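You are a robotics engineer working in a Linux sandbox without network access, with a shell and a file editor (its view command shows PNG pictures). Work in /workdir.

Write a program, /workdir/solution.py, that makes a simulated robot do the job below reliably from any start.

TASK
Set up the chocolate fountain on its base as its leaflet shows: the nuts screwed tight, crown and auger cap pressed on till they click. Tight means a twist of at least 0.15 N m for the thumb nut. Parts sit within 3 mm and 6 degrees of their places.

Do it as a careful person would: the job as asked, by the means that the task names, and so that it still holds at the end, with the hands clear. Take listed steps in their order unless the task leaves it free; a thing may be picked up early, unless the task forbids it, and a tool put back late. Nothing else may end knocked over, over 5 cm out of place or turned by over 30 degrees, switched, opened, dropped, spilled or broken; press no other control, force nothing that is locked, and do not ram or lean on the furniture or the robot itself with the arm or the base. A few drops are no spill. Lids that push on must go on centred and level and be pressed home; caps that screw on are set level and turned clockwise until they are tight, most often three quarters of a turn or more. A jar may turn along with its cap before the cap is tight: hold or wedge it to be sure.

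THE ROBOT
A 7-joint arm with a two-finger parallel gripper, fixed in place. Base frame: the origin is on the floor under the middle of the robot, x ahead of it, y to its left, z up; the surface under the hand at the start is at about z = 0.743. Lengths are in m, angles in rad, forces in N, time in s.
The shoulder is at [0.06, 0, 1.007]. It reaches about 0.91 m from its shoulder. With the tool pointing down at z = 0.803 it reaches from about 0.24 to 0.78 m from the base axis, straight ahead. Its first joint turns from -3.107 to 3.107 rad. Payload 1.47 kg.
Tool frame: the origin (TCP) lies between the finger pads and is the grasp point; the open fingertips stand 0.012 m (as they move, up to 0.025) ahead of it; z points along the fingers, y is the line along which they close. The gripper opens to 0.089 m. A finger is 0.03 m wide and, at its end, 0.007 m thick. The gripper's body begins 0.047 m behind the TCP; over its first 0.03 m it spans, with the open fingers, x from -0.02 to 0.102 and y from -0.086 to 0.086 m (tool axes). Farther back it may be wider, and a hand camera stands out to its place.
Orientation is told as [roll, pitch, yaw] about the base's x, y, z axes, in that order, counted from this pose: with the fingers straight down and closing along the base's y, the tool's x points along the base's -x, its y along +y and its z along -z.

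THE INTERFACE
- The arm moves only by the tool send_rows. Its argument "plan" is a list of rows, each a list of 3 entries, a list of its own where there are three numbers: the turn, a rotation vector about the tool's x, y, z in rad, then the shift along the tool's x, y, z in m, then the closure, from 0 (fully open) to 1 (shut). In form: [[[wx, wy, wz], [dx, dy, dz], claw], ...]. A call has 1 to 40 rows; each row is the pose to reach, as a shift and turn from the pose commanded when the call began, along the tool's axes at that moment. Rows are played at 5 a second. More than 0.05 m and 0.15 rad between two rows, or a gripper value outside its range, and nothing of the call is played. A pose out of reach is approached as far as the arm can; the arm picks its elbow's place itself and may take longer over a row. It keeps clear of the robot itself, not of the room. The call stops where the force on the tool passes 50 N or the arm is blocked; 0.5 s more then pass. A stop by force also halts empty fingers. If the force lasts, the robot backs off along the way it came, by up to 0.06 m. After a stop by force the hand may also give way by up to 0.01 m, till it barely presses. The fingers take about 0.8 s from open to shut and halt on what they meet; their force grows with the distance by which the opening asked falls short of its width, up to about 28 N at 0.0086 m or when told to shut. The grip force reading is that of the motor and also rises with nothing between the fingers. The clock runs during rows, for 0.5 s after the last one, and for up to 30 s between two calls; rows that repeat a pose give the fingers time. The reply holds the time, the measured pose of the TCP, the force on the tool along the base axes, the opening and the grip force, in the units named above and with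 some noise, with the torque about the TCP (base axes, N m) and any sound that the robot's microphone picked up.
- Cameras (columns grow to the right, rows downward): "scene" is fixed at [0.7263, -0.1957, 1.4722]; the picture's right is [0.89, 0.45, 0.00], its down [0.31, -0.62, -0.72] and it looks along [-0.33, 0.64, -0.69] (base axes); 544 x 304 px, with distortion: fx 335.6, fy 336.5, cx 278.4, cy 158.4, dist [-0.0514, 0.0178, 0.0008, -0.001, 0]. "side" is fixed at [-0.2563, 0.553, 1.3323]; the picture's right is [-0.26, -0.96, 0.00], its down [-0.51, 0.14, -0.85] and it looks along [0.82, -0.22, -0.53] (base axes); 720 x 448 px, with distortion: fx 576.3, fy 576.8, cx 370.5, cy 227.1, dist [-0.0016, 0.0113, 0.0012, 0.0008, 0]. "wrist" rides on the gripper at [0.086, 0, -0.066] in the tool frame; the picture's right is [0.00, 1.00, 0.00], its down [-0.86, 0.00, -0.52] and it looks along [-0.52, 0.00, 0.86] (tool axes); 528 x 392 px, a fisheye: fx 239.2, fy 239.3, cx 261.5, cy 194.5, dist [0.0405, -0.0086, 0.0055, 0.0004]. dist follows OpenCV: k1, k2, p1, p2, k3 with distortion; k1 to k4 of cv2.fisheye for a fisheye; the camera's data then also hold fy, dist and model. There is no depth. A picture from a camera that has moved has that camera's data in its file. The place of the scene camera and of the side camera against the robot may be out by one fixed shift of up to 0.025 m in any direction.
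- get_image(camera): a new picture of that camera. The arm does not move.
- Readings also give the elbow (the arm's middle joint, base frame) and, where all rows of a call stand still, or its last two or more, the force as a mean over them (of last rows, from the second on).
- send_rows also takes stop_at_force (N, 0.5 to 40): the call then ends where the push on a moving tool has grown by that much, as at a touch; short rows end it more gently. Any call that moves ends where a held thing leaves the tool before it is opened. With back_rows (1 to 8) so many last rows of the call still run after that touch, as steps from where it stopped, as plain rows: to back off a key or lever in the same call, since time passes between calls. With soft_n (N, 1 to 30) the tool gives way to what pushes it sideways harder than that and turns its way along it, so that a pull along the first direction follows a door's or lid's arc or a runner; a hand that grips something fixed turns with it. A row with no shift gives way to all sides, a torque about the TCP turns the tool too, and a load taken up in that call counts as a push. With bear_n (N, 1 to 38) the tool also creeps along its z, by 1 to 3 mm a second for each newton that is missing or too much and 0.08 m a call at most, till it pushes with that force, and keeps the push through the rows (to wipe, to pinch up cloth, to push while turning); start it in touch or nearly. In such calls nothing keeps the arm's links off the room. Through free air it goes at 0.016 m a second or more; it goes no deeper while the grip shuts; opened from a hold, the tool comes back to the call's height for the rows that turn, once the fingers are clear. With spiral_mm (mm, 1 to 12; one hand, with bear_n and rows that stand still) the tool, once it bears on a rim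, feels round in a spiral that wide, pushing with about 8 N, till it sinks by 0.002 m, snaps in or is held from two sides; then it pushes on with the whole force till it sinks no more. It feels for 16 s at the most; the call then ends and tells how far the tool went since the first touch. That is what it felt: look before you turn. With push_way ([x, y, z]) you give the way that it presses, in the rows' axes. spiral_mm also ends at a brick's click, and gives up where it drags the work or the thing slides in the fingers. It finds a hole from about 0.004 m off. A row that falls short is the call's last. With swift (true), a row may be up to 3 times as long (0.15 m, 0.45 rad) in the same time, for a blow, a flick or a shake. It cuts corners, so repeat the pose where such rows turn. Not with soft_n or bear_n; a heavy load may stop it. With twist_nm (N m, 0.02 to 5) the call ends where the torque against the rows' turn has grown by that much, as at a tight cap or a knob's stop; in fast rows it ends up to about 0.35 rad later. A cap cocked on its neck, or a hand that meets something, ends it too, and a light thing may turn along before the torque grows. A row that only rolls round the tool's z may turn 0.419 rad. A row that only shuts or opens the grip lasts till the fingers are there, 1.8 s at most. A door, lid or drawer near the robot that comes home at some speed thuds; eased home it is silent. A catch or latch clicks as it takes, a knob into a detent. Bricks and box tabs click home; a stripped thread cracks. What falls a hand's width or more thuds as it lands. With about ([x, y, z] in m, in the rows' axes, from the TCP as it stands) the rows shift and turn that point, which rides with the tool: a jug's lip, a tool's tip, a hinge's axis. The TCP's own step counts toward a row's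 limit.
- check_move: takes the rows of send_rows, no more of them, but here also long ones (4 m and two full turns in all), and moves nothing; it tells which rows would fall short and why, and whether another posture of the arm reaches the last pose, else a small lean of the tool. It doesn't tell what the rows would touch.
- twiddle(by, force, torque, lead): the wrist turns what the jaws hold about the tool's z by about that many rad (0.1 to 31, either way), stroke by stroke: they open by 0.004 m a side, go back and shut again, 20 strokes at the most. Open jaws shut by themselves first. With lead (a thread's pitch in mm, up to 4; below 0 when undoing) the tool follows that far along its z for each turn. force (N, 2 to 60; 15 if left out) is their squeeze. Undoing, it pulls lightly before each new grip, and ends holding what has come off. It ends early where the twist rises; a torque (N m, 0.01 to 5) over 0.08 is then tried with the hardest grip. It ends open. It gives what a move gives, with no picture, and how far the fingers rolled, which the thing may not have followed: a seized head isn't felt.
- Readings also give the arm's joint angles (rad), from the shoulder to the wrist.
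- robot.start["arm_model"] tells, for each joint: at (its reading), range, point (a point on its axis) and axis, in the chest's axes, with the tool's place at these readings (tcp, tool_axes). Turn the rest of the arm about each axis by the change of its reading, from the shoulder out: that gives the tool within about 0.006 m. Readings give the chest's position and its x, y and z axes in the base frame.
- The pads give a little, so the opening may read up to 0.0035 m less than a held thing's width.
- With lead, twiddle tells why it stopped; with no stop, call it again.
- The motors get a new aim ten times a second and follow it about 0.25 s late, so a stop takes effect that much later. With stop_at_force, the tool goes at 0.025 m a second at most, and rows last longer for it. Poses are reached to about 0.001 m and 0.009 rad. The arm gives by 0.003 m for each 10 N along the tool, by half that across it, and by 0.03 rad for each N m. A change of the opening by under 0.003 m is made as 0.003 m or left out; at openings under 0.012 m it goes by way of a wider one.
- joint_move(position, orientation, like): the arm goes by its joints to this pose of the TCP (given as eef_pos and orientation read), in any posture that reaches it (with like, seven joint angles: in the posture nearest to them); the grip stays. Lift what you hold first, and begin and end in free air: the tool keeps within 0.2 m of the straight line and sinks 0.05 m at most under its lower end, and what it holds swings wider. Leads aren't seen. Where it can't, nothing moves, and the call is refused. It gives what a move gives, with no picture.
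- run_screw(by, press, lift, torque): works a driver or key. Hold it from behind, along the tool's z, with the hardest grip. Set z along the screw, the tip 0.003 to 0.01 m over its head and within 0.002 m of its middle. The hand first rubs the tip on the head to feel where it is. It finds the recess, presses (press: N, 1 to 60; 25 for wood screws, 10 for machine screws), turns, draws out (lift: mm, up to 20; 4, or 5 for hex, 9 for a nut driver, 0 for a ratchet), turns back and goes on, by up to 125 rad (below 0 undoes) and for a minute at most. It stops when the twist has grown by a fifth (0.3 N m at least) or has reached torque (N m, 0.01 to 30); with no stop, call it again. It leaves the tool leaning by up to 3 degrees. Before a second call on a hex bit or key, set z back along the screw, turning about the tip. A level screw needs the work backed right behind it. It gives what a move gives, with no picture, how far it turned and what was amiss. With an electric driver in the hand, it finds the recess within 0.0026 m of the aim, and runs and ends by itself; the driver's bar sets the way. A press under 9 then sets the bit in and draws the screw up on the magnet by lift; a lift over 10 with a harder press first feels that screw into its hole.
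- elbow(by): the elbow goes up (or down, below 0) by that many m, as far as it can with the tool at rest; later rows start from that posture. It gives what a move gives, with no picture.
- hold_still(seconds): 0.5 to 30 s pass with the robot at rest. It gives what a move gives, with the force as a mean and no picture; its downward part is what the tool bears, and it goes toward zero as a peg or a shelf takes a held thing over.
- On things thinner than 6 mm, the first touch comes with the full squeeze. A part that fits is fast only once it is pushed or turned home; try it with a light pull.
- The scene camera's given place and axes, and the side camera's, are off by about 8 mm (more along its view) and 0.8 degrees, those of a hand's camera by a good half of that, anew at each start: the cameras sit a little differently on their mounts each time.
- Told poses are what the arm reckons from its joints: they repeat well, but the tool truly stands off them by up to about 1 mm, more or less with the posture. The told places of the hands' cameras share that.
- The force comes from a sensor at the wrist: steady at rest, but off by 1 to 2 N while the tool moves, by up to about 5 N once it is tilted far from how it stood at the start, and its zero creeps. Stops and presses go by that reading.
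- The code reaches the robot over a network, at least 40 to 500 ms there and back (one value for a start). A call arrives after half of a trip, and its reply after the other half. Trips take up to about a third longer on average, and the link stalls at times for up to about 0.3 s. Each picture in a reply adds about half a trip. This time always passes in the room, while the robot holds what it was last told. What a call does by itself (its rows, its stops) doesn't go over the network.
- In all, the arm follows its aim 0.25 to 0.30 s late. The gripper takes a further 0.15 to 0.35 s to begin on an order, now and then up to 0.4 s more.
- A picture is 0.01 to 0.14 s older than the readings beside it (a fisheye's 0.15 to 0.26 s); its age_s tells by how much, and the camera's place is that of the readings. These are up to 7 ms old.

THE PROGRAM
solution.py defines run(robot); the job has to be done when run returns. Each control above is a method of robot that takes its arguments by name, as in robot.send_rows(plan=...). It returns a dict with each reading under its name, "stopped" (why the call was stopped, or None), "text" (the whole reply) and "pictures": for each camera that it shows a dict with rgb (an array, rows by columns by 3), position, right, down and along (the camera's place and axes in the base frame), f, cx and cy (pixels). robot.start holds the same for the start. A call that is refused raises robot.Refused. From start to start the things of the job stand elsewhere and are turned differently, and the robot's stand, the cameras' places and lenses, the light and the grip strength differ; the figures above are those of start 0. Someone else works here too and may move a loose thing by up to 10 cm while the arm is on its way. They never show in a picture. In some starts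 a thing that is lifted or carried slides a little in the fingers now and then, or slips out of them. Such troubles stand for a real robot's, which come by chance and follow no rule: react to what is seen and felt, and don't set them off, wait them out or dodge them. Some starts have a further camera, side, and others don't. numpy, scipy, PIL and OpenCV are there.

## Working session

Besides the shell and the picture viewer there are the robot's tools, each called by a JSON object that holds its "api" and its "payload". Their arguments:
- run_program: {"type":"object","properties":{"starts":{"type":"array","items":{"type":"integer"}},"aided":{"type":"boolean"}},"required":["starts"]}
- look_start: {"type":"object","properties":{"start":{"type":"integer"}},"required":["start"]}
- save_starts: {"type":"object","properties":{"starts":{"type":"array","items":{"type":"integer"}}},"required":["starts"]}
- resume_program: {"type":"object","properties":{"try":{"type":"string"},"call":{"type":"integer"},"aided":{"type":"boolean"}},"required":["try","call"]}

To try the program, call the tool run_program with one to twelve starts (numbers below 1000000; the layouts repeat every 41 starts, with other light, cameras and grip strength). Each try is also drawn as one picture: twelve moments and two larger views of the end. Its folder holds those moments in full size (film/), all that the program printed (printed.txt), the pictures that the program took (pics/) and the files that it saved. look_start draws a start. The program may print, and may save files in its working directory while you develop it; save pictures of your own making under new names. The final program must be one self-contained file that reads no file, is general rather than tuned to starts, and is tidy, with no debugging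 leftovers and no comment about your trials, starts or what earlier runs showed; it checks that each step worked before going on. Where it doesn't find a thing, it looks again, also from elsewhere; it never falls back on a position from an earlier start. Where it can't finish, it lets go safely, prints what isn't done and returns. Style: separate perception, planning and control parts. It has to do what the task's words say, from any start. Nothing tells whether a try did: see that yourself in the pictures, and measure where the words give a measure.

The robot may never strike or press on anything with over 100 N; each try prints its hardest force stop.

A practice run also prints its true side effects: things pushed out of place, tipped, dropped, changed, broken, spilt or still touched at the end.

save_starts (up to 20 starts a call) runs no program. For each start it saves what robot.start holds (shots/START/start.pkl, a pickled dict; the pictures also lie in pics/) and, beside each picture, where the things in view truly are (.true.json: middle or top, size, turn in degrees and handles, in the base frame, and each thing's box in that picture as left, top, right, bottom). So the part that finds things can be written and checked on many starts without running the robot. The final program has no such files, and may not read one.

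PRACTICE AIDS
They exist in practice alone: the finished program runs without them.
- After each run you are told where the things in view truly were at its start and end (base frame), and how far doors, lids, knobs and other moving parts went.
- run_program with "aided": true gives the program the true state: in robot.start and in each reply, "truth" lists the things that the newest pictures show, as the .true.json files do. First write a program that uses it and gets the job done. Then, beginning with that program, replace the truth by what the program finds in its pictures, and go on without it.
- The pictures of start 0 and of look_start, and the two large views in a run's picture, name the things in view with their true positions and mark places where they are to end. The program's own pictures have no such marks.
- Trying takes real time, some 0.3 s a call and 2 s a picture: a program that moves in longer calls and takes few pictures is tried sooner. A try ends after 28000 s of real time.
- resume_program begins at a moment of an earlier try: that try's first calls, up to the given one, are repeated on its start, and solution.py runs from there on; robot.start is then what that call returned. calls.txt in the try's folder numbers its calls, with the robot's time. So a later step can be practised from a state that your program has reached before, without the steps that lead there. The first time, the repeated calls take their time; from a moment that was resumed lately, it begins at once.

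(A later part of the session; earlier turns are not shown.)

```bash
cd /workdir && cat dev/src/70_job.py
```

```text
# ======================================================================================
# The job
# ======================================================================================

LEAFLET = [SEAL, AUGER, TOWER, NUT, NUT, NUT, SCREEN, *TIERS, CROWN, CAP]
TIER_HEIGHTS = [36.3, 65.5, 93.3, 119.5]  # mm over the bowl's floor
MOST_SETBACKS = 12
THREAD_PITCH = 1 * MM
TIGHT = 0.17  # N m, a little over what the task asks for
LEAST_STROKE = 38 * DEG


class NutDriver:
    """Turns a nut on a stud clockwise with the fingers, stroke by stroke."""

    def __init__(self, arm, nut, stud, stroke):
        self.arm, self.nut, self.stud = arm, nut, stud
        self.first, self.last = stroke
        self.height = np.clip(nut.pose.p[2] - stud.p[2], 0, 6.5 * MM)
        self.grip = GRIPS[NUT]

    def tool(self, heading, sunk=0.0):
        return self.stud @ upright(max(self.height - sunk, 0) * UP, heading) @ next(self.grip.variants())

    @property
    def heading(self):
        return wrap(heading_of(self.stud.R.T @ self.arm.aim.R[:, 1]) + np.pi / 2)

    def arc(self, end, step):
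        """Tool poses from the present heading to another; clockwise, they follow the thread."""
        start = self.heading
        return [self.tool(heading, max(start - heading, 0) / (2 * np.pi) * THREAD_PITCH)
                for heading in np.linspace(start, end, int(abs(end - start) / step) + 2)[1:]]

    def go_back(self, shut):
        """Lets go of the nut, goes back to the start of the stroke, and may take it anew."""
        arm, opened = self.arm, self.arm.claw_for(self.grip.release)
        poses = [arm.aim] + self.arc(self.first, 20 * DEG) + [self.tool(self.first)] * 3
        if not arm.play(poses, [opened] * (len(poses) - 1) + [1.0 if shut else opened], swift=True):
            raise Trouble(f"the hand was stopped at a thumb nut: {arm.stopped}")
        if shut and not self.grip.holds(arm.width):
            raise Trouble("the thumb nut is not on its stud")

    def drive(self):
        arm, unloaded, turned = self.arm, self.arm.force, 0.0
        due = 2 * np.pi * (self.height / THREAD_PITCH + 1.5)
        while turned < due + 4 * np.pi:
            self.go_back(shut=True)
            arm.give_way(unloaded)
            poses = self.arc(self.last, 8 * DEG)
            free = arm.play(poses + poses[-1:], twist_nm=0.2)
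            if free:
                arm.give_way(unloaded)
            angle = max(self.first - self.heading, 0)
            turned += max(angle, 20 * DEG)
            self.height = max(self.height - angle / (2 * np.pi) * THREAD_PITCH, 0)
            self.nut.pose = self.stud.shifted(self.height * UP)
            if (not free or turned > due) and self.tighten():
                arm.open(self.grip.release)
                arm.play(self.arc((self.first + self.last) / 2, 7 * DEG))
                return
        raise Trouble("a thumb nut does not get tight")

    def tighten(self):
        """Turns on in small steps and measures the twist; tells whether the nut bore enough."""
        arm = self.arm
        self.go_back(shut=False)
        arm.rest(1.0)
        unloaded, twists = arm.twist_about(self.stud.p), []
        arm.open(0)
        for pose in self.arc(max(self.last, self.first - 36 * DEG), 3 * DEG):
            arm.play([pose] * 3)
            twists.append(arm.twist_about(self.stud.p) - unloaded)
            if sum(twists[-3:]) / 3 > 1.35 * TIGHT or arm.stopped:
                break
        return sum(sorted(twists)[-3:]) / 3 >= TIGHT


class Job(Worker):
    """The leaflet's steps: each part is fetched, put on its seat, made fast and checked."""

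    def __init__(self, robot):
        super().__init__(robot)
        self.left = list(LEAFLET)
        self.open_studs = list(STUD_HEADINGS)
        self.home = None  # where the base stood before it was moved
        self.seat = None  # of the part in work
        self.placed = None  # that part, once it has been let go on its seat
        self.lost_over_seat = False  # whether it was over its seat at the last setback
        self.clicks = 0  # how many had been heard before it was put on
        self.setbacks = 0  # how often it has gone wrong

    def run(self):
        while self.left:
            try:
                if self.setbacks:
                    self.recover(afresh=self.setbacks % 2 == 0)
                self.fit_next()
                self.setbacks = 0
            except Trouble as trouble:
                self.setbacks += 1
                if self.setbacks > MOST_SETBACKS:
                    raise
                print(f"Once more: {trouble}.")

    def fit_next(self):
        shape, scene = self.left[0], self.scene
        if not self.placed and not self.held and (scene.stale or not scene.find(shape)):
            self.survey(self.left)
            self.placed = self.seat and self.fallen_onto(self.seat)
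        if not self.placed:
            self.seat = self.seat_for(shape)
            if self.held and not self.suits(self.seat):
                self.put_down()
            if not self.held:
                self.fetch(self.seat)
            self.put_on(self.seat)
        thing, seat = self.placed, self.seat
        self.make_fast(thing, seat)
        if not self.sits(thing, seat):
            raise Trouble(f"the {shape.name} does not sit right")
        thing.pose, self.placed, self.seat = seat.pose, None, None
        self.grasps, self.surveys, self.lost_over_seat = [], 0, False
        scene.loose.remove(thing)
        scene.built.append(thing)
        self.left.pop(0)
        if shape is NUT:
            self.open_studs.remove(seat.stud)

    # -- after a setback

    def recover(self, afresh):
        """Gets the hand free and looks again. With `afresh`, the part is taken anew."""
        scene = self.scene
        self.arm.rest(1.0)
        if self.seat and (self.held or self.placed):
            place = self.held_pose().p if self.held else self.seat.pose.p
            self.lost_over_seat = norm(level(place - self.seat.pose.p)) < 0.04
        if self.held and self.arm.width > EMPTY:
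            self.lift_clear()
            seen = self.still_holds()
            self.refind_fountain()
            if afresh or not seen:
                self.put_down()
            if not seen:
                scene.loose = []
            return
        self.held = None
        self.arm.open(self.arm.width + 6 * MM)
        self.rise(0.06)
        if self.placed:
            self.refind_fountain()
            if self.sits(self.placed, self.seat) or self.seat.is_under(self.placed):
                if afresh and self.placed.shape is not NUT and not self.seat.holds(self.placed):
                    self.placed = None
                return
        self.placed, scene.loose = None, []

    def fallen_onto(self, seat):
        """The part for a seat, if it has ended up there after all."""
        scene = self.scene
        if self.lost_over_seat and seat.shape in scene.missing(self.left):
            thing = Thing(seat.shape, seat.pose)
            least = 0.45 if seat.shape in TIERS + [CROWN] else 0.3  # the tower's own rings look much like these
            scene.loose.append(thing)
            self.sits(thing, seat, least)
            if thing.share < least or not seat.is_under(thing):
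                scene.loose.remove(thing)
        return next((thing for thing in scene.find(seat.shape) if seat.is_under(thing) and not thing.toppled), None)

    def withdraw(self):
        """Sets down what the hand still holds, and takes the hand clear."""
        if self.held:
            with contextlib.suppress(Trouble):
                self.lift_clear()
                self.put_down()
        if self.held:
            self.arm.advance(-0.4 * UP)
        self.arm.open(self.arm.width + 6 * MM)
        self.rise(0.08)

    def still_holds(self):
        try:
            self.check_held()
        except Trouble:
            return False
        return True

    # -- putting a part on

    def seat_for(self, shape):
        base = self.scene.base
        if shape is SEAL:
            return Seat(base, shape, 0, [30], slack=20.5)
        if shape is AUGER:
            return Seat(base, shape, 10, [30], leeway=42 * DEG)
        if shape is TOWER:
            return Seat(base, shape, -0.5, [PIN_TOP + 8, 25], period=shape.period)
        if shape is NUT:
            return self.nut_seat(self.reachable_stud())
        if shape is SCREEN:
            if self.home:
                self.turn_base_back()
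            return Seat(base, shape, 0, [PIN_TOP + 14, 30])
        if shape in TIERS:
            return Seat(base, shape, TIER_HEIGHTS[TIERS.index(shape)], [PIN_TOP + 8])
        return Seat(base, shape, 149 if shape is CROWN else 157.3, [PIN_TOP + 6], slack=5)

    def fetch(self, seat):
        """Takes the part for a seat.

        What hems it in is set aside first, and so is the part itself till it can be gripped as it has to be.
        """
        for _ in range(5):
            things = self.scene.find(seat.shape)
            if not things:
                raise Trouble(f"the {seat.shape.name} is not to be found")
            thing = self.planner.first_to_take(things)
            if thing is seat.base:
                self.slide_base_off(things[0])
                continue
            toppled = thing.toppled
            self.pick(thing, seat if thing in things and seat.shape is not NUT else None)
            if norm(level(thing.pose.p - seat.base.pose.p)) < BASE.radius:
                self.lift_clear()
            if self.suits(seat):
                return
            self.put_down()
            if toppled or thing.toppled or self.scene.stale:
                self.survey(self.left)
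        raise Trouble(f"the {seat.shape.name} cannot be gripped as it has to be")

    def suits(self, seat):
        """Whether the hand holds the part for a seat, and so that it can put it on."""
        if self.held.shape is not seat.shape or self.held.toppled and seat.shape in SMALL:
            return False
        if seat.shape is NUT:
            lean_off = righting_lean(self.in_hand.axis) - GRIPS[NUT].leans[0]
            return abs(lean_off) < 7 * DEG and self.arm.width < GRIPS[NUT].width + 1 * MM
        return self.planner.turn_for(seat, self.in_hand, self.held) is not None

    def put_on(self, seat):
        """Lowers the held part onto its seat and lets go."""
        self.clicks = self.arm.clicks
        if seat.shape is NUT:
            return self.start_nut(seat)
        seat.turn(self.planner.turn_for(seat, self.in_hand, self.held))
        self.bring(seat)
        if seat.shape is AUGER:
            self.feel_square(seat)
        self.lower_to(seat, -2 * MM, seat.slack + 2 * MM, DEG * np.array([0, 2, -2] if seat.shape is TOWER else [0]))
        self.placed = self.release()

    def feel_square(self, seat):
        """Turns the auger till it sinks onto the shaft's square, and on to the middle of its play."""
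        arm, axis = self.arm, seat.pose.p
        self.lower_to(seat, 3 * MM, 10 * MM)
        arm.move(arm.aim.shifted(-2.5 * MM * UP))
        for angle in (-48 * DEG, 100 * DEG):
            if arm.turn_to_stop(axis, angle, 0.12):
                break
        first = arm.pose
        if not arm.turn_to_stop(axis, -np.sign(angle) * 35 * DEG, 0.12):
            raise Trouble("the auger does not take the shaft")
        arm.move(arm.aim.toward(first, 0.5), turn=3 * DEG)
        seat.turn(wrap(self.held_pose().yaw - seat.pose.yaw))

    def make_fast(self, thing, seat):
        if thing.shape is SEAL:
            self.press_seal(seat)
        elif thing.shape is NUT:
            self.screw_down(thing, seat)
        elif thing.shape is CROWN:
            self.click_on(thing, seat, 17 * MM)
        elif thing.shape is CAP:
            self.click_on(thing, seat, CAP.top + 2 * MM)

    def press_seal(self, seat):
        """Pushes the seal down its shaft. Where it jams, it is eased and pushed anew a little elsewhere."""
        top = seat.pose @ (SEAL.top * UP)
        for k, limit in enumerate((22, 25, 28)):
            point = top + 16 * MM * UP + SEARCH[(3 * self.setbacks + k) % 7]
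            if self.press(point, limit + self.setbacks, lambda: self.fingertip_height() < top[2] + 0.2 * MM):
                break
        self.rise(0.03)
        self.arm.open(0.04)

    def click_on(self, thing, seat, height):
        """Presses a part down, with the fingertips that high on it, till it clicks.

        After a setback the fingertips are set a little elsewhere.
        """
        if self.arm.clicks > self.clicks:
            return
        self.check_fountain([self.look()], [thing])
        thing.pose = seat.pose
        self.press(seat.pose @ (height * UP + SEARCH[self.setbacks]), 43, lambda: self.arm.clicks > self.clicks,
                   in_funnel=thing.shape is CROWN)
        self.rise(0.025)
        self.arm.open(0.07)
        if self.arm.clicks == self.clicks:
            raise Trouble(f"the {thing.shape.name} did not click")

    # -- the nuts

    def nut_seat(self, stud):
        return Seat(self.scene.base, NUT, 4, [23], stud=stud)

    def stroke_at(self, pose):
        first, last = self.planner.stroke(pose)
        return first - last

    def start_nut(self, seat):
        """Sets the held nut on its stud and turns it a little, so that the thread takes."""
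        arm = self.arm
        first, last = self.planner.stroke(seat.pose)
        seat.turn((first + last) / 2 - heading_of(self.in_hand.inverse().R[:, 1]) - np.pi / 2)
        self.bring(seat)
        self.lower_to(seat, 4 * MM, 4.5 * MM)
        arm.turn_to_stop(seat.pose.p, (last - first) / 2, 0.2)
        self.placed = self.release(rise=0)

    def screw_down(self, nut, seat):
        stud = self.nut_seat(seat.stud).pose.shifted(level(nut.pose.p - seat.pose.p))
        if self.stroke_at(stud) < 12 * DEG:
            raise Trouble("the hand has no room to turn a thumb nut")
        driver = NutDriver(self.arm, nut, stud, self.planner.stroke(stud))
        middle = driver.tool((driver.first + driver.last) / 2)
        if self.arm.pose.p[2] > middle.p[2] + 0.01:
            self.travel(middle.shifted(0.025 * UP), driver.grip.release)
            if self.arm.advance(-0.025 * UP):
                raise Trouble("the fingers met something on their way to a thumb nut")
        driver.drive()
        self.rise(0.025)

    def reachable_stud(self):
        """A stud without a nut at which the hand has room to turn. The base is turned if need be."""
        for attempt in range(4):
            stud = max(self.open_studs, key=lambda stud: self.stroke_at(self.nut_seat(stud).pose))
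            pose, base = self.nut_seat(stud).pose, self.scene.base.pose
            if self.stroke_at(pose) >= LEAST_STROKE:
                return stud
            self.home = self.home or base
            place = self.home.p - 0.025 * direction(self.arm.kinematics.outward(base.p))
            trusts = (0.3, 1) if attempt else (1,)  # how much of the slide toward the robot is counted on
            for trust, angle in itertools.product(trusts, sorted(np.arange(-100, 101, 10) * DEG, key=abs)):
                moved = pose.turned(angle * UP, base.p).shifted(trust * (place - base.p))
                if self.stroke_at(moved) > 1.4 * LEAST_STROKE:
                    self.turn_base(angle, place)
                    break
        raise Trouble("a stud is out of reach")

    def turn_base(self, angle, place):
        """Pinches the bowl's rim and draws the base round; it lags a little behind the fingers."""
        arm = self.arm
        if self.held:
            self.put_down()
        (before, *tools, after), end = self.planner.rim_path(angle + 3.5 * DEG * np.sign(angle), place)
        self.travel(before, RIM_OPENING)
        if arm.advance(tools[0].p - before.p, 5, 5 * MM):
            arm.move(before)
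            raise Trouble("the fingers met something at the bowl's rim")
        arm.open(0)
        if arm.width > EMPTY:
            arm.play([pose for a, b in itertools.pairwise(tools) for pose in line(a, b, 5 * MM, 2.5 * DEG)] + tools[-1:])
            carry(self.scene.built, end)
        arm.open(RIM_OPENING)
        arm.move(arm.aim.shifted(-0.04 * arm.aim.axis), 0.01)
        self.refind_fountain()

    def slide_base_off(self, thing):
        """Slides the base a little away from a part that has ended up under its bowl."""
        base = self.scene.base.pose
        self.home = self.home or base
        self.turn_base(0.0, self.home.p + 0.035 * unit(level(base.p - thing.middle)))

    def turn_base_back(self):
        """Brings the base back home, or as much nearer as the hand needs to stand upright over it."""
        home, shoulder = self.home, self.arm.kinematics.shoulder
        outward = level(home.p - shoulder)
        nearer = np.clip(norm(outward) - UPRIGHT_REACH, 0, 0.028)
        for _ in range(4):
            base = self.scene.base.pose
            angle = wrap(home.yaw - base.yaw)
            too_far = norm(level(base.p - shoulder)) > max(norm(outward) - nearer, UPRIGHT_REACH) + 0.01
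            if abs(angle) < 15 * DEG and norm(home.p - base.p) < max(0.03, nearer + 0.012) and not too_far:
                return
            self.turn_base(angle, home.p - nearer * unit(outward))


def run(robot):
    job = Job(robot)
    try:
        job.run()
    except Trouble as trouble:
        print(f"Stopped: {trouble}. Not done: {', '.join(shape.name for shape in job.left)}.")
    with contextlib.suppress(Trouble):
        job.withdraw()
```

```bash
cd /workdir && cat dev/src/42_planner.py
```

```text
def hand_points(width, spacing):
    """Points on the edges of the hand's boxes and on their forward faces."""
    points = []
    for low, high in hand_boxes(width):
        gap = spacing if high[2] > -0.05 else 1.6 * spacing
        ticks = [np.linspace(a, b, int((b - a) / gap) + 2) for a, b in zip(low, high)]
        grid = np.stack(np.meshgrid(*ticks), -1).reshape(-1, 3)
        points.append(grid[(np.isclose(grid, low) | np.isclose(grid, high)).any(1)])
    return np.concatenate(points)


def part_points(shape):
    """Points round a part's outline and on its underside."""
    heights = np.linspace(shape.bottom, shape.top, int((shape.top - shape.bottom) / 0.02) + 2)
    radii = np.arange(0, shape.radius + MM, MM)
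    points = [circle(radius, shape.bottom)[0][::4] for radius in np.arange(4 * MM, shape.radius - 5 * MM, 12 * MM)]
    for height in heights:
        inside = radii[shape.distance(np.outer(radii, [1, 0, 0]) + height * UP) <= 1.5 * MM]
        points.append(circle(inside.max(initial=0), height)[0][::4])
    return np.concatenate(points)


def righting_lean(axis):
    """The tool's lean at which a direction in the tool frame points up."""
    return np.arctan2(axis[0], -axis[2])


class Grip:
    """How a part is held between the pads, which lie along its axis. Lengths are in mm.

    `foot` is the height on the part at which the fingertips end, `wall` the radius of a wall
    that is pinched instead of the whole part, and `leans` the tool's angles to the part's axis.
    """

    def __init__(self, width, foot, leans, squeeze=0.0, wall=0.0, across=None, lift=40, release=9):
        self.width, self.foot, self.squeeze, self.wall, self.lift = MM * np.array([width, foot, squeeze, wall, lift])
        self.leans, self.across = DEG * np.array(leans), across
        self.opening, self.release = self.width + 13 * MM, self.width + release * MM

    def variants(self, leans=None):
        """Tool poses in the part's frame, the preferred first."""
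        for lean in self.leans if leans is None else leans:
            across = MM * (self.across or -18 * np.clip(lean / (52 * DEG), -1, 1))
            dip = (16 * MM + across * np.sign(lean)) * np.sin(abs(lean))
            axes = attitude(0, lean)
            for side in sorted({-self.wall, self.wall}):
                yield Pose([0, side, self.foot + dip] - axes @ [across, 0, tip_reach(self.width)], axes)

    def holds(self, width):
        return max(self.width - 5 * MM, EMPTY) < width < self.width + 2.5 * MM

    def centred(self, in_hand):
        """A part's pose in the tool frame, after the pads have squared and centred it."""
        axis, pinch = in_hand.axis, in_hand @ (self.foot * UP)
        square = unit(axis * ([0, 1, 0] if abs(axis[1]) > 0.7 else [1, 0, 1]))
        return in_hand.turned(np.cross(axis, square), pinch).shifted([0, self.wall * np.sign(pinch[1]) - pinch[1], 0])


GRIPS = {
    SEAL: Grip(22, 1.8, [0, 12, -12, -24, 24], squeeze=18.5),
    AUGER: Grip(26, 104, [15, 31, 0, 45, -15], lift=60),
    TOWER: Grip(34, 137, [31, 15, 45, 0, 55]),
    NUT: Grip(21.5, 2.2, [-20], across=-5, release=6.5),
    SCREEN: Grip(3, 13.5, [45, 53], wall=68, release=7),
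    TIERS[0]: Grip(55.5, 17.5, [55, 62]),
    TIERS[1]: Grip(51, 17.5, [55, 45, 62]),
    TIERS[2]: Grip(46.5, 17.5, [45, 55, 35]),
    TIERS[3]: Grip(42, 17.5, [35, 45, 25, 55]),
    CROWN: Grip(56, 8, [25, 10, 40, 0, -15]),
    CAP: Grip(25.5, 15.5, [25, 10, 40, 0, -15]),
}
END_GRIPS = {SEAL: Grip(10, 5, [], squeeze=6), NUT: Grip(16.5, 8, []), CAP: Grip(28, 14, [])}  # on their two faces
LYING_TOWER_GRIP = Grip(49, 70, [])  # near its centre of weight, so that it does not swing
HEADINGS = np.arange(0, 360, 10) * DEG
LEANS = (-30 * DEG, 65 * DEG)  # between these the hand clears the table
SPARE_LEANS = DEG * np.array([0, 15, -10, 30, -28, 42, 55])  # for parts that are hemmed in
RIM_OPENING = 19 * MM
ARM_STRETCH = 10 * MM  # how far the arm gives before the base starts to slide
PRESS_OPENING = 12.5 * MM
UPRIGHT_REACH = 0.657  # how far from the shoulder the hand can stand upright over the fountain
PIN_TOP = 172  # mm over the bowl's floor: the top of the seated auger


def grip_on(thing, tool=None):
    """How a part is held as it lies; with a tool pose, by the hand in that pose."""
    if tool and abs(thing.pose.axis @ tool.R[:, 1]) > 0.7:
        return END_GRIPS[thing.shape]
    return LYING_TOWER_GRIP if thing.shape is TOWER and thing.toppled else GRIPS[thing.shape]


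class Seat:
    """Where a part belongs on the base. Lengths are in mm over the bowl's floor.

    `stops` are the heights at which the part halts on its way down, to be aimed, and `slack`
    is how much too high it may be let go. It fits again after a turn by `period`, and the arm
    needs `leeway` to turn it either way.
    """

    def __init__(self, base, shape, height, stops, slack=4, stud=None, period=0.0, leeway=0.0):
        self.base, self.shape, self.stud, self.period, self.leeway = base, shape, stud, period, leeway
        self.slack = slack * MM
        self.heights = MM * (np.array(stops) - height)
        self.place = Pose(height * MM * UP)
        if stud is not None:
            self.place = upright([0, 0, 0], stud) @ self.place.shifted([STUD_CIRCLE * MM, 0, 0])

    @property
    def pose(self):
        return self.base.pose @ self.place

    def turn(self, angle):
        self.place = self.place @ upright([0, 0, 0], angle)

    def holds(self, thing):
        offset, tolerance = thing.pose.p - self.pose.p, {AUGER: 4, NUT: 3}.get(self.shape, 2.3) * MM
        return norm(level(offset)) < 2.5 * MM and abs(offset[2]) < tolerance and thing.pose.tilt < 5 * DEG

    def is_under(self, thing):
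        """Whether a part has been seen on this seat, if not right down on it."""
        return thing.share > 0.3 and norm(level(thing.pose.p - self.pose.p)) < 4 * MM


class Planner:
    """Chooses poses and ways that the arm can take and that touch nothing."""

    def __init__(self, kinematics, scene):
        self.kinematics, self.scene = kinematics, scene

    def room(self, joints, points, ignore=()):
        """For each posture: the room that points on the tool, and the arm's links, have to the
        parts and the table, and to the surroundings."""
        p, R, axes, hinges = self.kinematics.forward(joints)
        links = np.stack([p - back * R[:, :, 2] for back in (0.2, 0.25)]
                         + [hinges[:, 4] - back * axes[:, 4] for back in (0, 0.07, 0.14, 0.21)]
                         + [hinges[:, 5] + side * axes[:, 5] for side in (-0.03, 0.03)], 1)
        cloud = np.concatenate([p[:, None] + points @ R.transpose(0, 2, 1), links], 1)
        radii = np.r_[np.zeros(len(points)), np.full(links.shape[1], 0.045)]
        to_parts = self.scene.distance(cloud, ignore)
        to_parts[:, len(points):] += np.where(to_parts[:, len(points):] > 0.055, 1, 0)
        return (to_parts - radii).min(1), (self.scene.surroundings(cloud) - radii + (radii > 0) * 0.02).min(1)

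    def costs(self, tools, width, rises=(), ignore=(), margin=1.5 * MM):
        """How bad each tool pose is, with the poses straight above it; and its joint angles."""
        joints, cost = self.kinematics.inverse(tools)
        above = joints
        for rise in rises:
            below = above
            above, more = self.kinematics.inverse([tool.shifted(rise * UP) for tool in tools], below)
            cost += np.where(np.abs(above - below).max(1) < 1.0, more / len(rises), np.inf)
        able = np.flatnonzero(np.isfinite(cost))
        if len(able):
            to_parts, to_surroundings = self.room(joints[able], hand_points(width, 7 * MM), ignore)
            cost[able] += np.where(to_parts > margin, np.clip(1 - (to_parts - margin) / 0.012, 0, None) ** 2 * 2, np.inf)
            cost[able] += np.clip(1 - to_surroundings / 0.015, 0, None) ** 2
        return cost, joints

    def best(self, tools, width, rises=(), ignore=(), extra=0.0, margin=1.5 * MM):
        """The index of the best tool pose."""
        cost = self.costs(tools, width, rises, ignore, margin)[0] + extra
        if not np.isfinite(cost.min()):
            raise Trouble("the hand cannot get there")
        return cost.argmin()

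    def viewpoint(self, target, distance, slant, heading=None, ignore=()):
        """A tool pose from which the camera sees a point, looking `slant` off the vertical."""
        outward = self.kinematics.outward(target)
        tools, extra = [], []
        for turn, change, back in itertools.product(np.arange(-165, 180, 15) * DEG, np.arange(-2, 3) * 9 * DEG, (1, 1.3)):
            sight = np.sin(slant + change) * direction(outward + turn) - np.cos(slant + change) * UP
            eye = target - back * distance * sight
            if any(other.hides(eye, target[None])[0] for other in self.scene.others(*ignore)
                   if norm(np.cross(sight, other.pose.p - eye)) < 0.2):
                continue
            axes = attitude(outward + turn, slant + change + CAMERA_PITCH - 12 * DEG)
            tools.append(Pose(eye - axes @ CAMERA_MOUNT.p, axes))
            wanted = 0.3 * turn ** 2 if heading is None else 2 * wrap(outward + turn - heading) ** 2
            extra.append(wanted + (change / (15 * DEG)) ** 2 + 5 * (back - 1))
        if not tools:
            raise Trouble("the place is hidden")
        return tools[self.best(tools, FULL_OPENING, extra=np.array(extra), margin=15 * MM)]

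    def _placing_costs(self, seat, tool_on_part, turns, thing, margin):
        """How bad it is to put a part down turned by each angle."""
        width = GRIPS[seat.shape].release
        rises = np.linspace(0, seat.heights[0], 3)[1:]
        return np.mean([self.costs([pose @ tool_on_part for pose in spun(seat.pose, turns + leeway)],
                                   width, rises, [thing], margin)[0]
                        for leeway in sorted({-seat.leeway, 0.0, seat.leeway})], 0)

    def _swing_costs(self, picks, places):
        """How bad it is to turn the hand between each tool pose of one list and each of another."""
        before, after = (np.array([wrap(heading_of(tool.R[:, 1]) + np.pi / 2 - self.kinematics.outward(tool.p))
                                   for tool in tools]) for tools in (picks, places))
        return (0.1 + 0.5 * np.sin(picks[0].tilt)) * np.abs(before[:, None] - after)

    def _picking_costs(self, thing, tools, near, unlike):
        """How bad each tool pose on a loose part is, also for the camera's sight on the way down."""
        grip = grip_on(thing)
        cost = self.costs(tools, grip.opening, [grip.lift, grip.lift + 0.03], [thing])[0]
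        hand = hand_points(grip.opening, 14 * MM)  # even beside the mat, it should keep above the mat's top
        cost += [max(TABLE_Z - (tool @ hand)[:, 2].min(), 0) / MM for tool in tools]
        eyes = np.array([tool @ CAMERA_MOUNT.p for tool in tools])
        spots = thing.pose @ circle(*thing.shape.marks[0])[0]
        close = [other for other in self.scene.others(thing) if norm(level(other.pose.p - thing.pose.p)) < 0.2]
        for spot, rise in itertools.product(spots[::len(spots) // 3 + 1], (0.025, grip.lift + 0.03)):
            cost += 1.5 * np.any([other.hides(spot, eyes + rise * UP) for other in close], 0)
        if near:
            cost += [3 * near.gap(tool)[1] + 20 * near.gap(tool)[0] for tool in tools]
        for tried in unlike:
            cost += [2 * np.exp(-norm(np.divide(tried.gap(tool), (0.03, 25 * DEG))) ** 2) for tool in tools]
        return cost

    def grasp(self, thing, seat=None, near=None, unlike=()):
        """The tool's pose on a loose part; if possible one in which it can also be put on its seat.

        A grasp is preferred that is like the pose `near`, and not like those in `unlike`.
        """
        if thing.toppled:
            return self._grasp_toppled(thing, near, unlike)
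        grip = GRIPS[thing.shape]
        period = seat.period if seat and seat.period else HEADINGS[1]
        matching = np.where(np.abs(wrap(HEADINGS[:, None] - HEADINGS, period)) < DEG, 0, np.inf)
        least, tool = np.inf, None
        for handicap, leans in ((0, grip.leans), (20, SPARE_LEANS)):
            for rank, variant in enumerate(grip.variants(leans) if least > handicap else ()):
                picks = [pose @ variant for pose in spun(thing.pose, HEADINGS)]
                cost = self._picking_costs(thing, picks, near, unlike) + handicap + 0.15 * rank
                if seat and cost.min() < least:
                    swings = self._swing_costs(picks, [pose @ variant for pose in spun(seat.pose, HEADINGS)])
                    placing = self._placing_costs(seat, variant, HEADINGS, thing, -0.5 * MM)
                    cost += np.minimum((matching + swings + placing).min(1), 50)
                if cost.min() < least:
                    least, tool = cost.min(), picks[cost.argmin()]
        if not tool:
            raise Trouble(f"the hand cannot get at the {thing.shape.name}")
        return tool

    def can_take(self, thing, without=()):
        """Whether the hand can get at a part, or could if some other parts were gone."""
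        loose = self.scene.loose
        self.scene.loose = [other for other in loose if other not in without]
        try:
            self.grasp(thing)
        except Trouble:
            return False
        finally:
            self.scene.loose = loose
        return True

    def first_to_take(self, things):
        """One of the things that the hand can get at, else what hems the first one in: a neighbour or the base."""
        for thing in filter(self.can_take, things):
            return thing
        thing, base = things[0], self.scene.base
        near = [other for other in self.scene.loose if other not in things and norm(other.pose.p - thing.pose.p) < 0.2]
        if not self.can_take(thing, near):
            under_bowl = thing.middle[2] < base.pose.p[2] and norm(level(thing.middle - base.pose.p)) < BASE.radius + 0.04
            return base if under_bowl else thing

        def rank(other):
            gap = norm(other.pose.p - thing.pose.p) - other.shape.radius - 0.3 * other.shape.top
            return not self.can_take(thing, [other]), other.shape is AUGER, gap

        return min(filter(self.can_take, near), key=rank, default=thing)

    def _grasp_toppled(self, thing, near, unlike):
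        """The tool's pose across a toppled part, such that leaning the hand stands it up best.

        Where there is no room for that, a small part is taken by its faces, to be put down elsewhere.
        """
        grip, pose = grip_on(thing), thing.pose
        waists = {NUT: [11], AUGER: [120, 100, 80, 60], TOWER: [70], CROWN: [19]}.get(thing.shape, [thing.shape.middle[2] / MM])
        turns = DEG * np.add.outer(np.arange(0, 360, 90 if thing.shape in END_GRIPS else 180), [-15, 0, 15]).ravel()
        tools, extra = [], []
        for waist, turn, lean, across, spare in itertools.product(
                pose @ np.outer(waists, MM * UP), HEADINGS if pose.tilt > 165 * DEG else turns,
                DEG * np.array([-28, -20, -10, 0, 15, 30]), MM * np.array([-8, 0, 7]), MM * np.array([2, 6])):
            def corner_dip(lean):
                return 16 * MM * abs(np.sin(lean)) + across * np.sin(lean)

            height = waist[2] - thing.middle[2] + thing.shape.depth(pose.tilt) - spare
            axes, deep = attitude(heading_of(pose.axis) + turn, lean), min((height - corner_dip(lean)) / np.cos(lean), 9 * MM)
            if deep > 1 * MM:
                axis = pose.axis @ axes
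                end = np.clip(righting_lean(axis), *LEANS)
                tools.append(Pose(waist - axes @ [across, 0, tip_reach(grip.width) - deep], axes))
                unrighted = abs(righting_lean(axis) - end) / (10 * DEG) + (corner_dip(end) - deep) / (6 * MM)
                extra.append((unrighted + 8 * abs(axis[1]) if abs(axis[1]) < 0.7 else 40 - 20 * abs(axis[1]) - deep / (3 * MM))
                             + abs(norm(waist - pose.p) - MM * waists[0]) / 0.04)
        cost = self._picking_costs(thing, tools, near, unlike) + extra if tools else [np.inf]
        if not np.isfinite(np.min(cost)):
            raise Trouble(f"the hand cannot get at the toppled {thing.shape.name}")
        return tools[np.argmin(cost)]

    def turn_for(self, seat, in_hand, thing):
        """By how much to turn a seat, so that the arm can put the held part on it; None if it cannot."""
        turns, tool = np.arange(0, 2 * np.pi - DEG, seat.period or HEADINGS[1]), in_hand.inverse()
        cost = self._placing_costs(seat, tool, turns, thing, -3.5 * MM)
        cost += self._swing_costs([thing.pose @ tool], [pose @ tool for pose in spun(seat.pose, turns)])[0]
        return turns[cost.argmin()] if np.isfinite(cost.min()) else None

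    def parking(self, thing, in_hand):
        """A tool pose that stands the held part on a roomy spot of the mat near by, as upright as may be.

        A leaning hand should not point back at the robot: the arm falls short of such poses.
        """
        x, y = np.meshgrid(np.arange(-0.24, 0.25, 0.015), np.arange(-0.14, 0.15, 0.015))
        spots = self.scene.mat @ np.c_[x.ravel(), y.ravel(), 0 * x.ravel()]
        room = np.min([norm(level(spots - other.middle)) - other.shape.radius for other in self.scene.things], 0)
        room = np.minimum(room - thing.shape.radius, 0.045 + 0.3 * thing.shape.top)
        merit = (100 * room - 3 * np.abs(norm(level(spots - self.kinematics.shoulder)) - 0.48)
                 - 2 * norm(level(spots - thing.middle)))
        order = [k for k in np.argsort(-merit)[:30] if room[k] > 2 * MM]
        if not order:
            raise Trouble(f"there is no room for the {thing.shape.name}")
        width, axes = GRIPS[thing.shape].release, attitude(0, np.clip(righting_lean(in_hand.axis), *LEANS))
        lowest = (np.r_[hand_points(width, 14 * MM), in_hand @ part_points(thing.shape)] @ axes[2]).min()
        tool = Pose(-level(axes @ (in_hand @ thing.shape.middle)) - lowest * UP, axes)
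        tools = [upright(spots[k], heading) @ tool for k in order for heading in HEADINGS[::2]]
        extra = self._swing_costs([thing.pose @ in_hand.inverse()], tools)[0] - np.repeat(merit[order], len(HEADINGS[::2]))
        extra += [4 * max(-tool.axis @ direction(self.kinematics.outward(tool.p)) - 0.3, 0) for tool in tools]
        return tools[self.best(tools, width, [0.04], extra=extra)]

    def fingertips_over(self, point, in_funnel=False):
        """A tool pose, as upright as may be, with the fingertips a little over a point.

        A leaning hand stands off, so that its push still goes through the point.
        """
        tools, extra = [], []
        for lean, heading in itertools.product(DEG * np.array([0, 1.5, 3, 5, 10, 15]), HEADINGS):
            axes, off = attitude(heading, lean), 14 * MM * lean if in_funnel else 12 * MM * bool(lean)
            tools.append(Pose(point + 8 * MM * UP - axes @ [-off, 0, tip_reach(PRESS_OPENING)], axes))
            extra.append(lean / DEG)
        return tools[self.best(tools, PRESS_OPENING, extra=np.array(extra), margin=-5 * MM)]

    def stroke(self, stud):
        """The first and last heading between which the hand can turn a nut on a stud."""
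        grip, headings = GRIPS[NUT], np.arange(52, -53, -4) * DEG
        tools = [pose @ next(grip.variants()) for pose in spun(stud, headings)]
        cost, joints = self.costs(tools, grip.release, [0.025], self.scene.things)
        first, best = 0, (0.0, 0.0)
        for last in range(len(headings)):
            if not np.isfinite(cost[last]):
                first = last + 1
            elif np.abs(joints[last] - joints[max(last - 1, first)]).max() > 0.4:
                first = last
            elif headings[first] - headings[last] > best[0] - best[1]:
                best = (headings[first], headings[last])
        return best

    def rim_path(self, angle, place):
        """Tool poses that pinch the bowl's rim and draw the base round and to a place.

        The turn is cut short if need be. Also gives the pose in which the base will end.
        """
        slope, options = 47.5 * DEG, []
        for heading, side in itertools.product(HEADINGS, (-1, 1)):
            out = direction(heading)
            along, across = -np.cos(slope) * out - np.sin(slope) * UP, side * np.cross(UP, out)
            pinch = Pose(92 * MM * out + 20.5 * MM * UP - 5 * MM * along, np.c_[across, np.cross(along, across), along])
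            stations = self._base_stations(out, angle, place)
            clear = pinch.shifted(-0.04 * along)
            stretch = ARM_STRETCH * unit(stations[-1].p - stations[0].p) * (abs(angle) < 15 * DEG)
            tools = [stations[0] @ clear] + [station @ pinch for station in stations[:-1]]
            tools += [stations[-1].shifted(stretch) @ pinch, stations[-1] @ clear]
            crowded = any(norm(level(thing.pose.p - station.p)) < 0.07 + thing.shape.radius
                          for thing in self.scene.loose for station in stations)
            options.append((tools, stations[-1], (norm(level(stations[-1].p - place)) / 0.02) ** 2 + 20 * crowded))
        cost, joints = self.costs([tool for option in options for tool in option[0]], RIM_OPENING, [0.03], self.scene.built)
        smooth = np.abs(np.diff(joints.reshape(len(options), -1, 7), axis=1)).max((1, 2)) < 0.8
        cost = np.where(smooth, cost.reshape(len(options), -1).mean(1), np.inf) + [option[2] for option in options]
        if cost.min() > 8 and abs(angle) > 25 * DEG:
            return self.rim_path(0.75 * angle, place)
        if not np.isfinite(cost.min()):
            raise Trouble("the base cannot be turned")
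        return options[cost.argmin()][:2]

    def _base_stations(self, out, angle, place):
        """Poses of the base as it is drawn by the rim at `out`: it slides, turns, and slides again.

        Drawn sideways, it turns about a point on its other side; drawn in or out, it only slides.
        """
        base, pivot = self.scene.base.pose, -35 * MM * out
        turned = base.turned(angle * UP, base @ pivot)
        ways = np.array([base.R @ out, turned.R @ out])
        slides = np.clip(np.linalg.solve(ways @ ways.T + 0.15 * np.eye(2), ways @ (place - turned.p)), -0.03, 0.03)
        slid = base.shifted(slides[0] * ways[0])
        stations = [base] + [slid.turned(part * UP, slid @ pivot) for part in np.linspace(0, angle, 6)]
        return stations + [stations[-1].shifted(slides[1] * ways[1])]

    def resting_pose(self, tool, turn):
        """A high pose near the robot, that far round it from the tool."""
        joints = np.array([[self.kinematics.outward(tool.p) + turn, -0.2, 0, 1.6, 0, 1.35, 0]])
        p, R = self.kinematics.forward(joints)[:2]
        return Pose(p[0], R[0]), joints[0]

    def route(self, start, start_joints, goal, width, held=None):
        """Poses from start to goal: straight up, over by the joints, and straight down."""
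        points = hand_points(width, 14 * MM)
        if held:
            points = np.r_[points, start.inverse() @ (held.pose @ part_points(held.shape))]
        goal_joints, cost = self.kinematics.inverse([goal])
        if not np.isfinite(cost[0]):
            raise Trouble("the hand cannot get there")
        rises = [0, 0.02, 0.05, 0.09, 0.14, 0.19, 0.24, 0.30, 0.36]
        ups = self._column(start, self.kinematics.plain(start, start_joints), rises)
        downs = self._column(goal, goal_joints[0], rises)
        ends = np.minimum(*self.room(np.array([ups[0], downs[0]]), points))
        best = (-np.inf, None)
        pairs = sorted(itertools.product(range(len(ups)), range(len(downs))),
                       key=lambda pair: max(start.p[2] + rises[pair[0]], goal.p[2] + rises[pair[1]]) + 0.004 * sum(pair))
        for detour, (a, b) in itertools.product((None, self._arch, self._retreat), pairs):
            path = self._between([ups[a]] + ([detour(ups[a], downs[b])] if detour else []) + [downs[b]])
            path, tilt = self._kept_upright(path, held.pose.axis @ start.R) if held else (path, 0.0)
            places = self.kinematics.forward(path)[0]
            needed = np.minimum(0.022, np.minimum(
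                ends[0] - 2 * MM + 0.5 * norm(places - start.p), ends[1] - 2 * MM + 0.5 * norm(places - goal.p)))
            spare = min((np.minimum(*self.room(path, points)) - needed).min(), 0.0)
            if spare > -0.012 and spare - 0.02 * tilt > best[0]:
                best = (spare - 0.02 * tilt, (a, b, path))
            if best[0] == 0:
                break
        if best[1] is None:
            raise Trouble("there is no free way")
        a, b, path = best[1]
        over = [Pose(p, R) for p, R in zip(*self.kinematics.forward(path)[:2])]
        corners = [start] + 2 * [start.shifted(rises[a] * UP)] + over[1:-1] + [goal.shifted(rises[b] * UP), goal]
        return [pose for here, there in itertools.pairwise(corners) for pose in line(here, there, 0.045, 0.14)]

    def _column(self, tool, joints, rises):
        """Postures for a pose and those above it, as far up as the arm reaches."""
        column = [joints]
        for rise in rises[1:]:
            joints, cost = self.kinematics.inverse([tool.shifted(rise * UP)], column[-1])
            if not np.isfinite(cost[0]):
                break
            column.append(joints[0])
        return column

    def _kept_upright(self, path, axis):
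        """Bends a path, so that a held part tilts little more on the way than at the ends.

        Where the arm cannot do that, the path stays. Also gives the tilt that is then too much.
        """
        p, R = self.kinematics.forward(path)[:2]
        tilts = np.arccos(np.clip((R @ axis)[:, 2], -1, 1))
        excess = np.clip(tilts - max(tilts[0], tilts[-1]) - 8 * DEG, 0, None)
        if not excess.any():
            return path, 0.0
        righted = rotation(excess[:, None] * unit(np.cross(R @ axis, UP))) @ R
        joints, cost = self.kinematics.inverse([Pose(*pose) for pose in zip(p, righted)], path)
        if np.isfinite(cost[excess > 0]).all() and np.abs(np.diff(joints, axis=0)).max() < 0.5:
            return joints, 0.0
        return path, excess.max()

    def _arch(self, a, b):
        """A posture half way between two others, a little higher than both and nearer to the robot."""
        middle = (a + b) / 2
        p, R = self.kinematics.forward(np.array([middle, a, b]))[:2]
        top = p[0] + (p[1:, 2].max() + 0.02 - p[0, 2]) * UP - 0.05 * direction(self.kinematics.outward(p[0]))
        joints, cost = self.kinematics.inverse([Pose(top, R[0])], middle)
        return joints[0] if np.isfinite(cost[0]) else middle

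    @staticmethod
    def _retreat(a, b):
        """A high posture near the robot, half way between two others."""
        middle = (a + b) / 2
        return np.array([middle[0], -0.3, 0, 1.65, 0, 1.3, middle[6]])

    def _between(self, stations):
        path = [stations[0]]
        for a, b in itertools.pairwise(stations):
            p, R = self.kinematics.forward(np.linspace(a, b, 9))[:2]
            gaps = np.array([Pose(p[k], R[k]).gap(Pose(p[k + 1], R[k + 1])) for k in range(8)])
            path += list(np.linspace(a, b, int(8 * (gaps / [0.04, 0.125]).max()) + 2)[1:])
```

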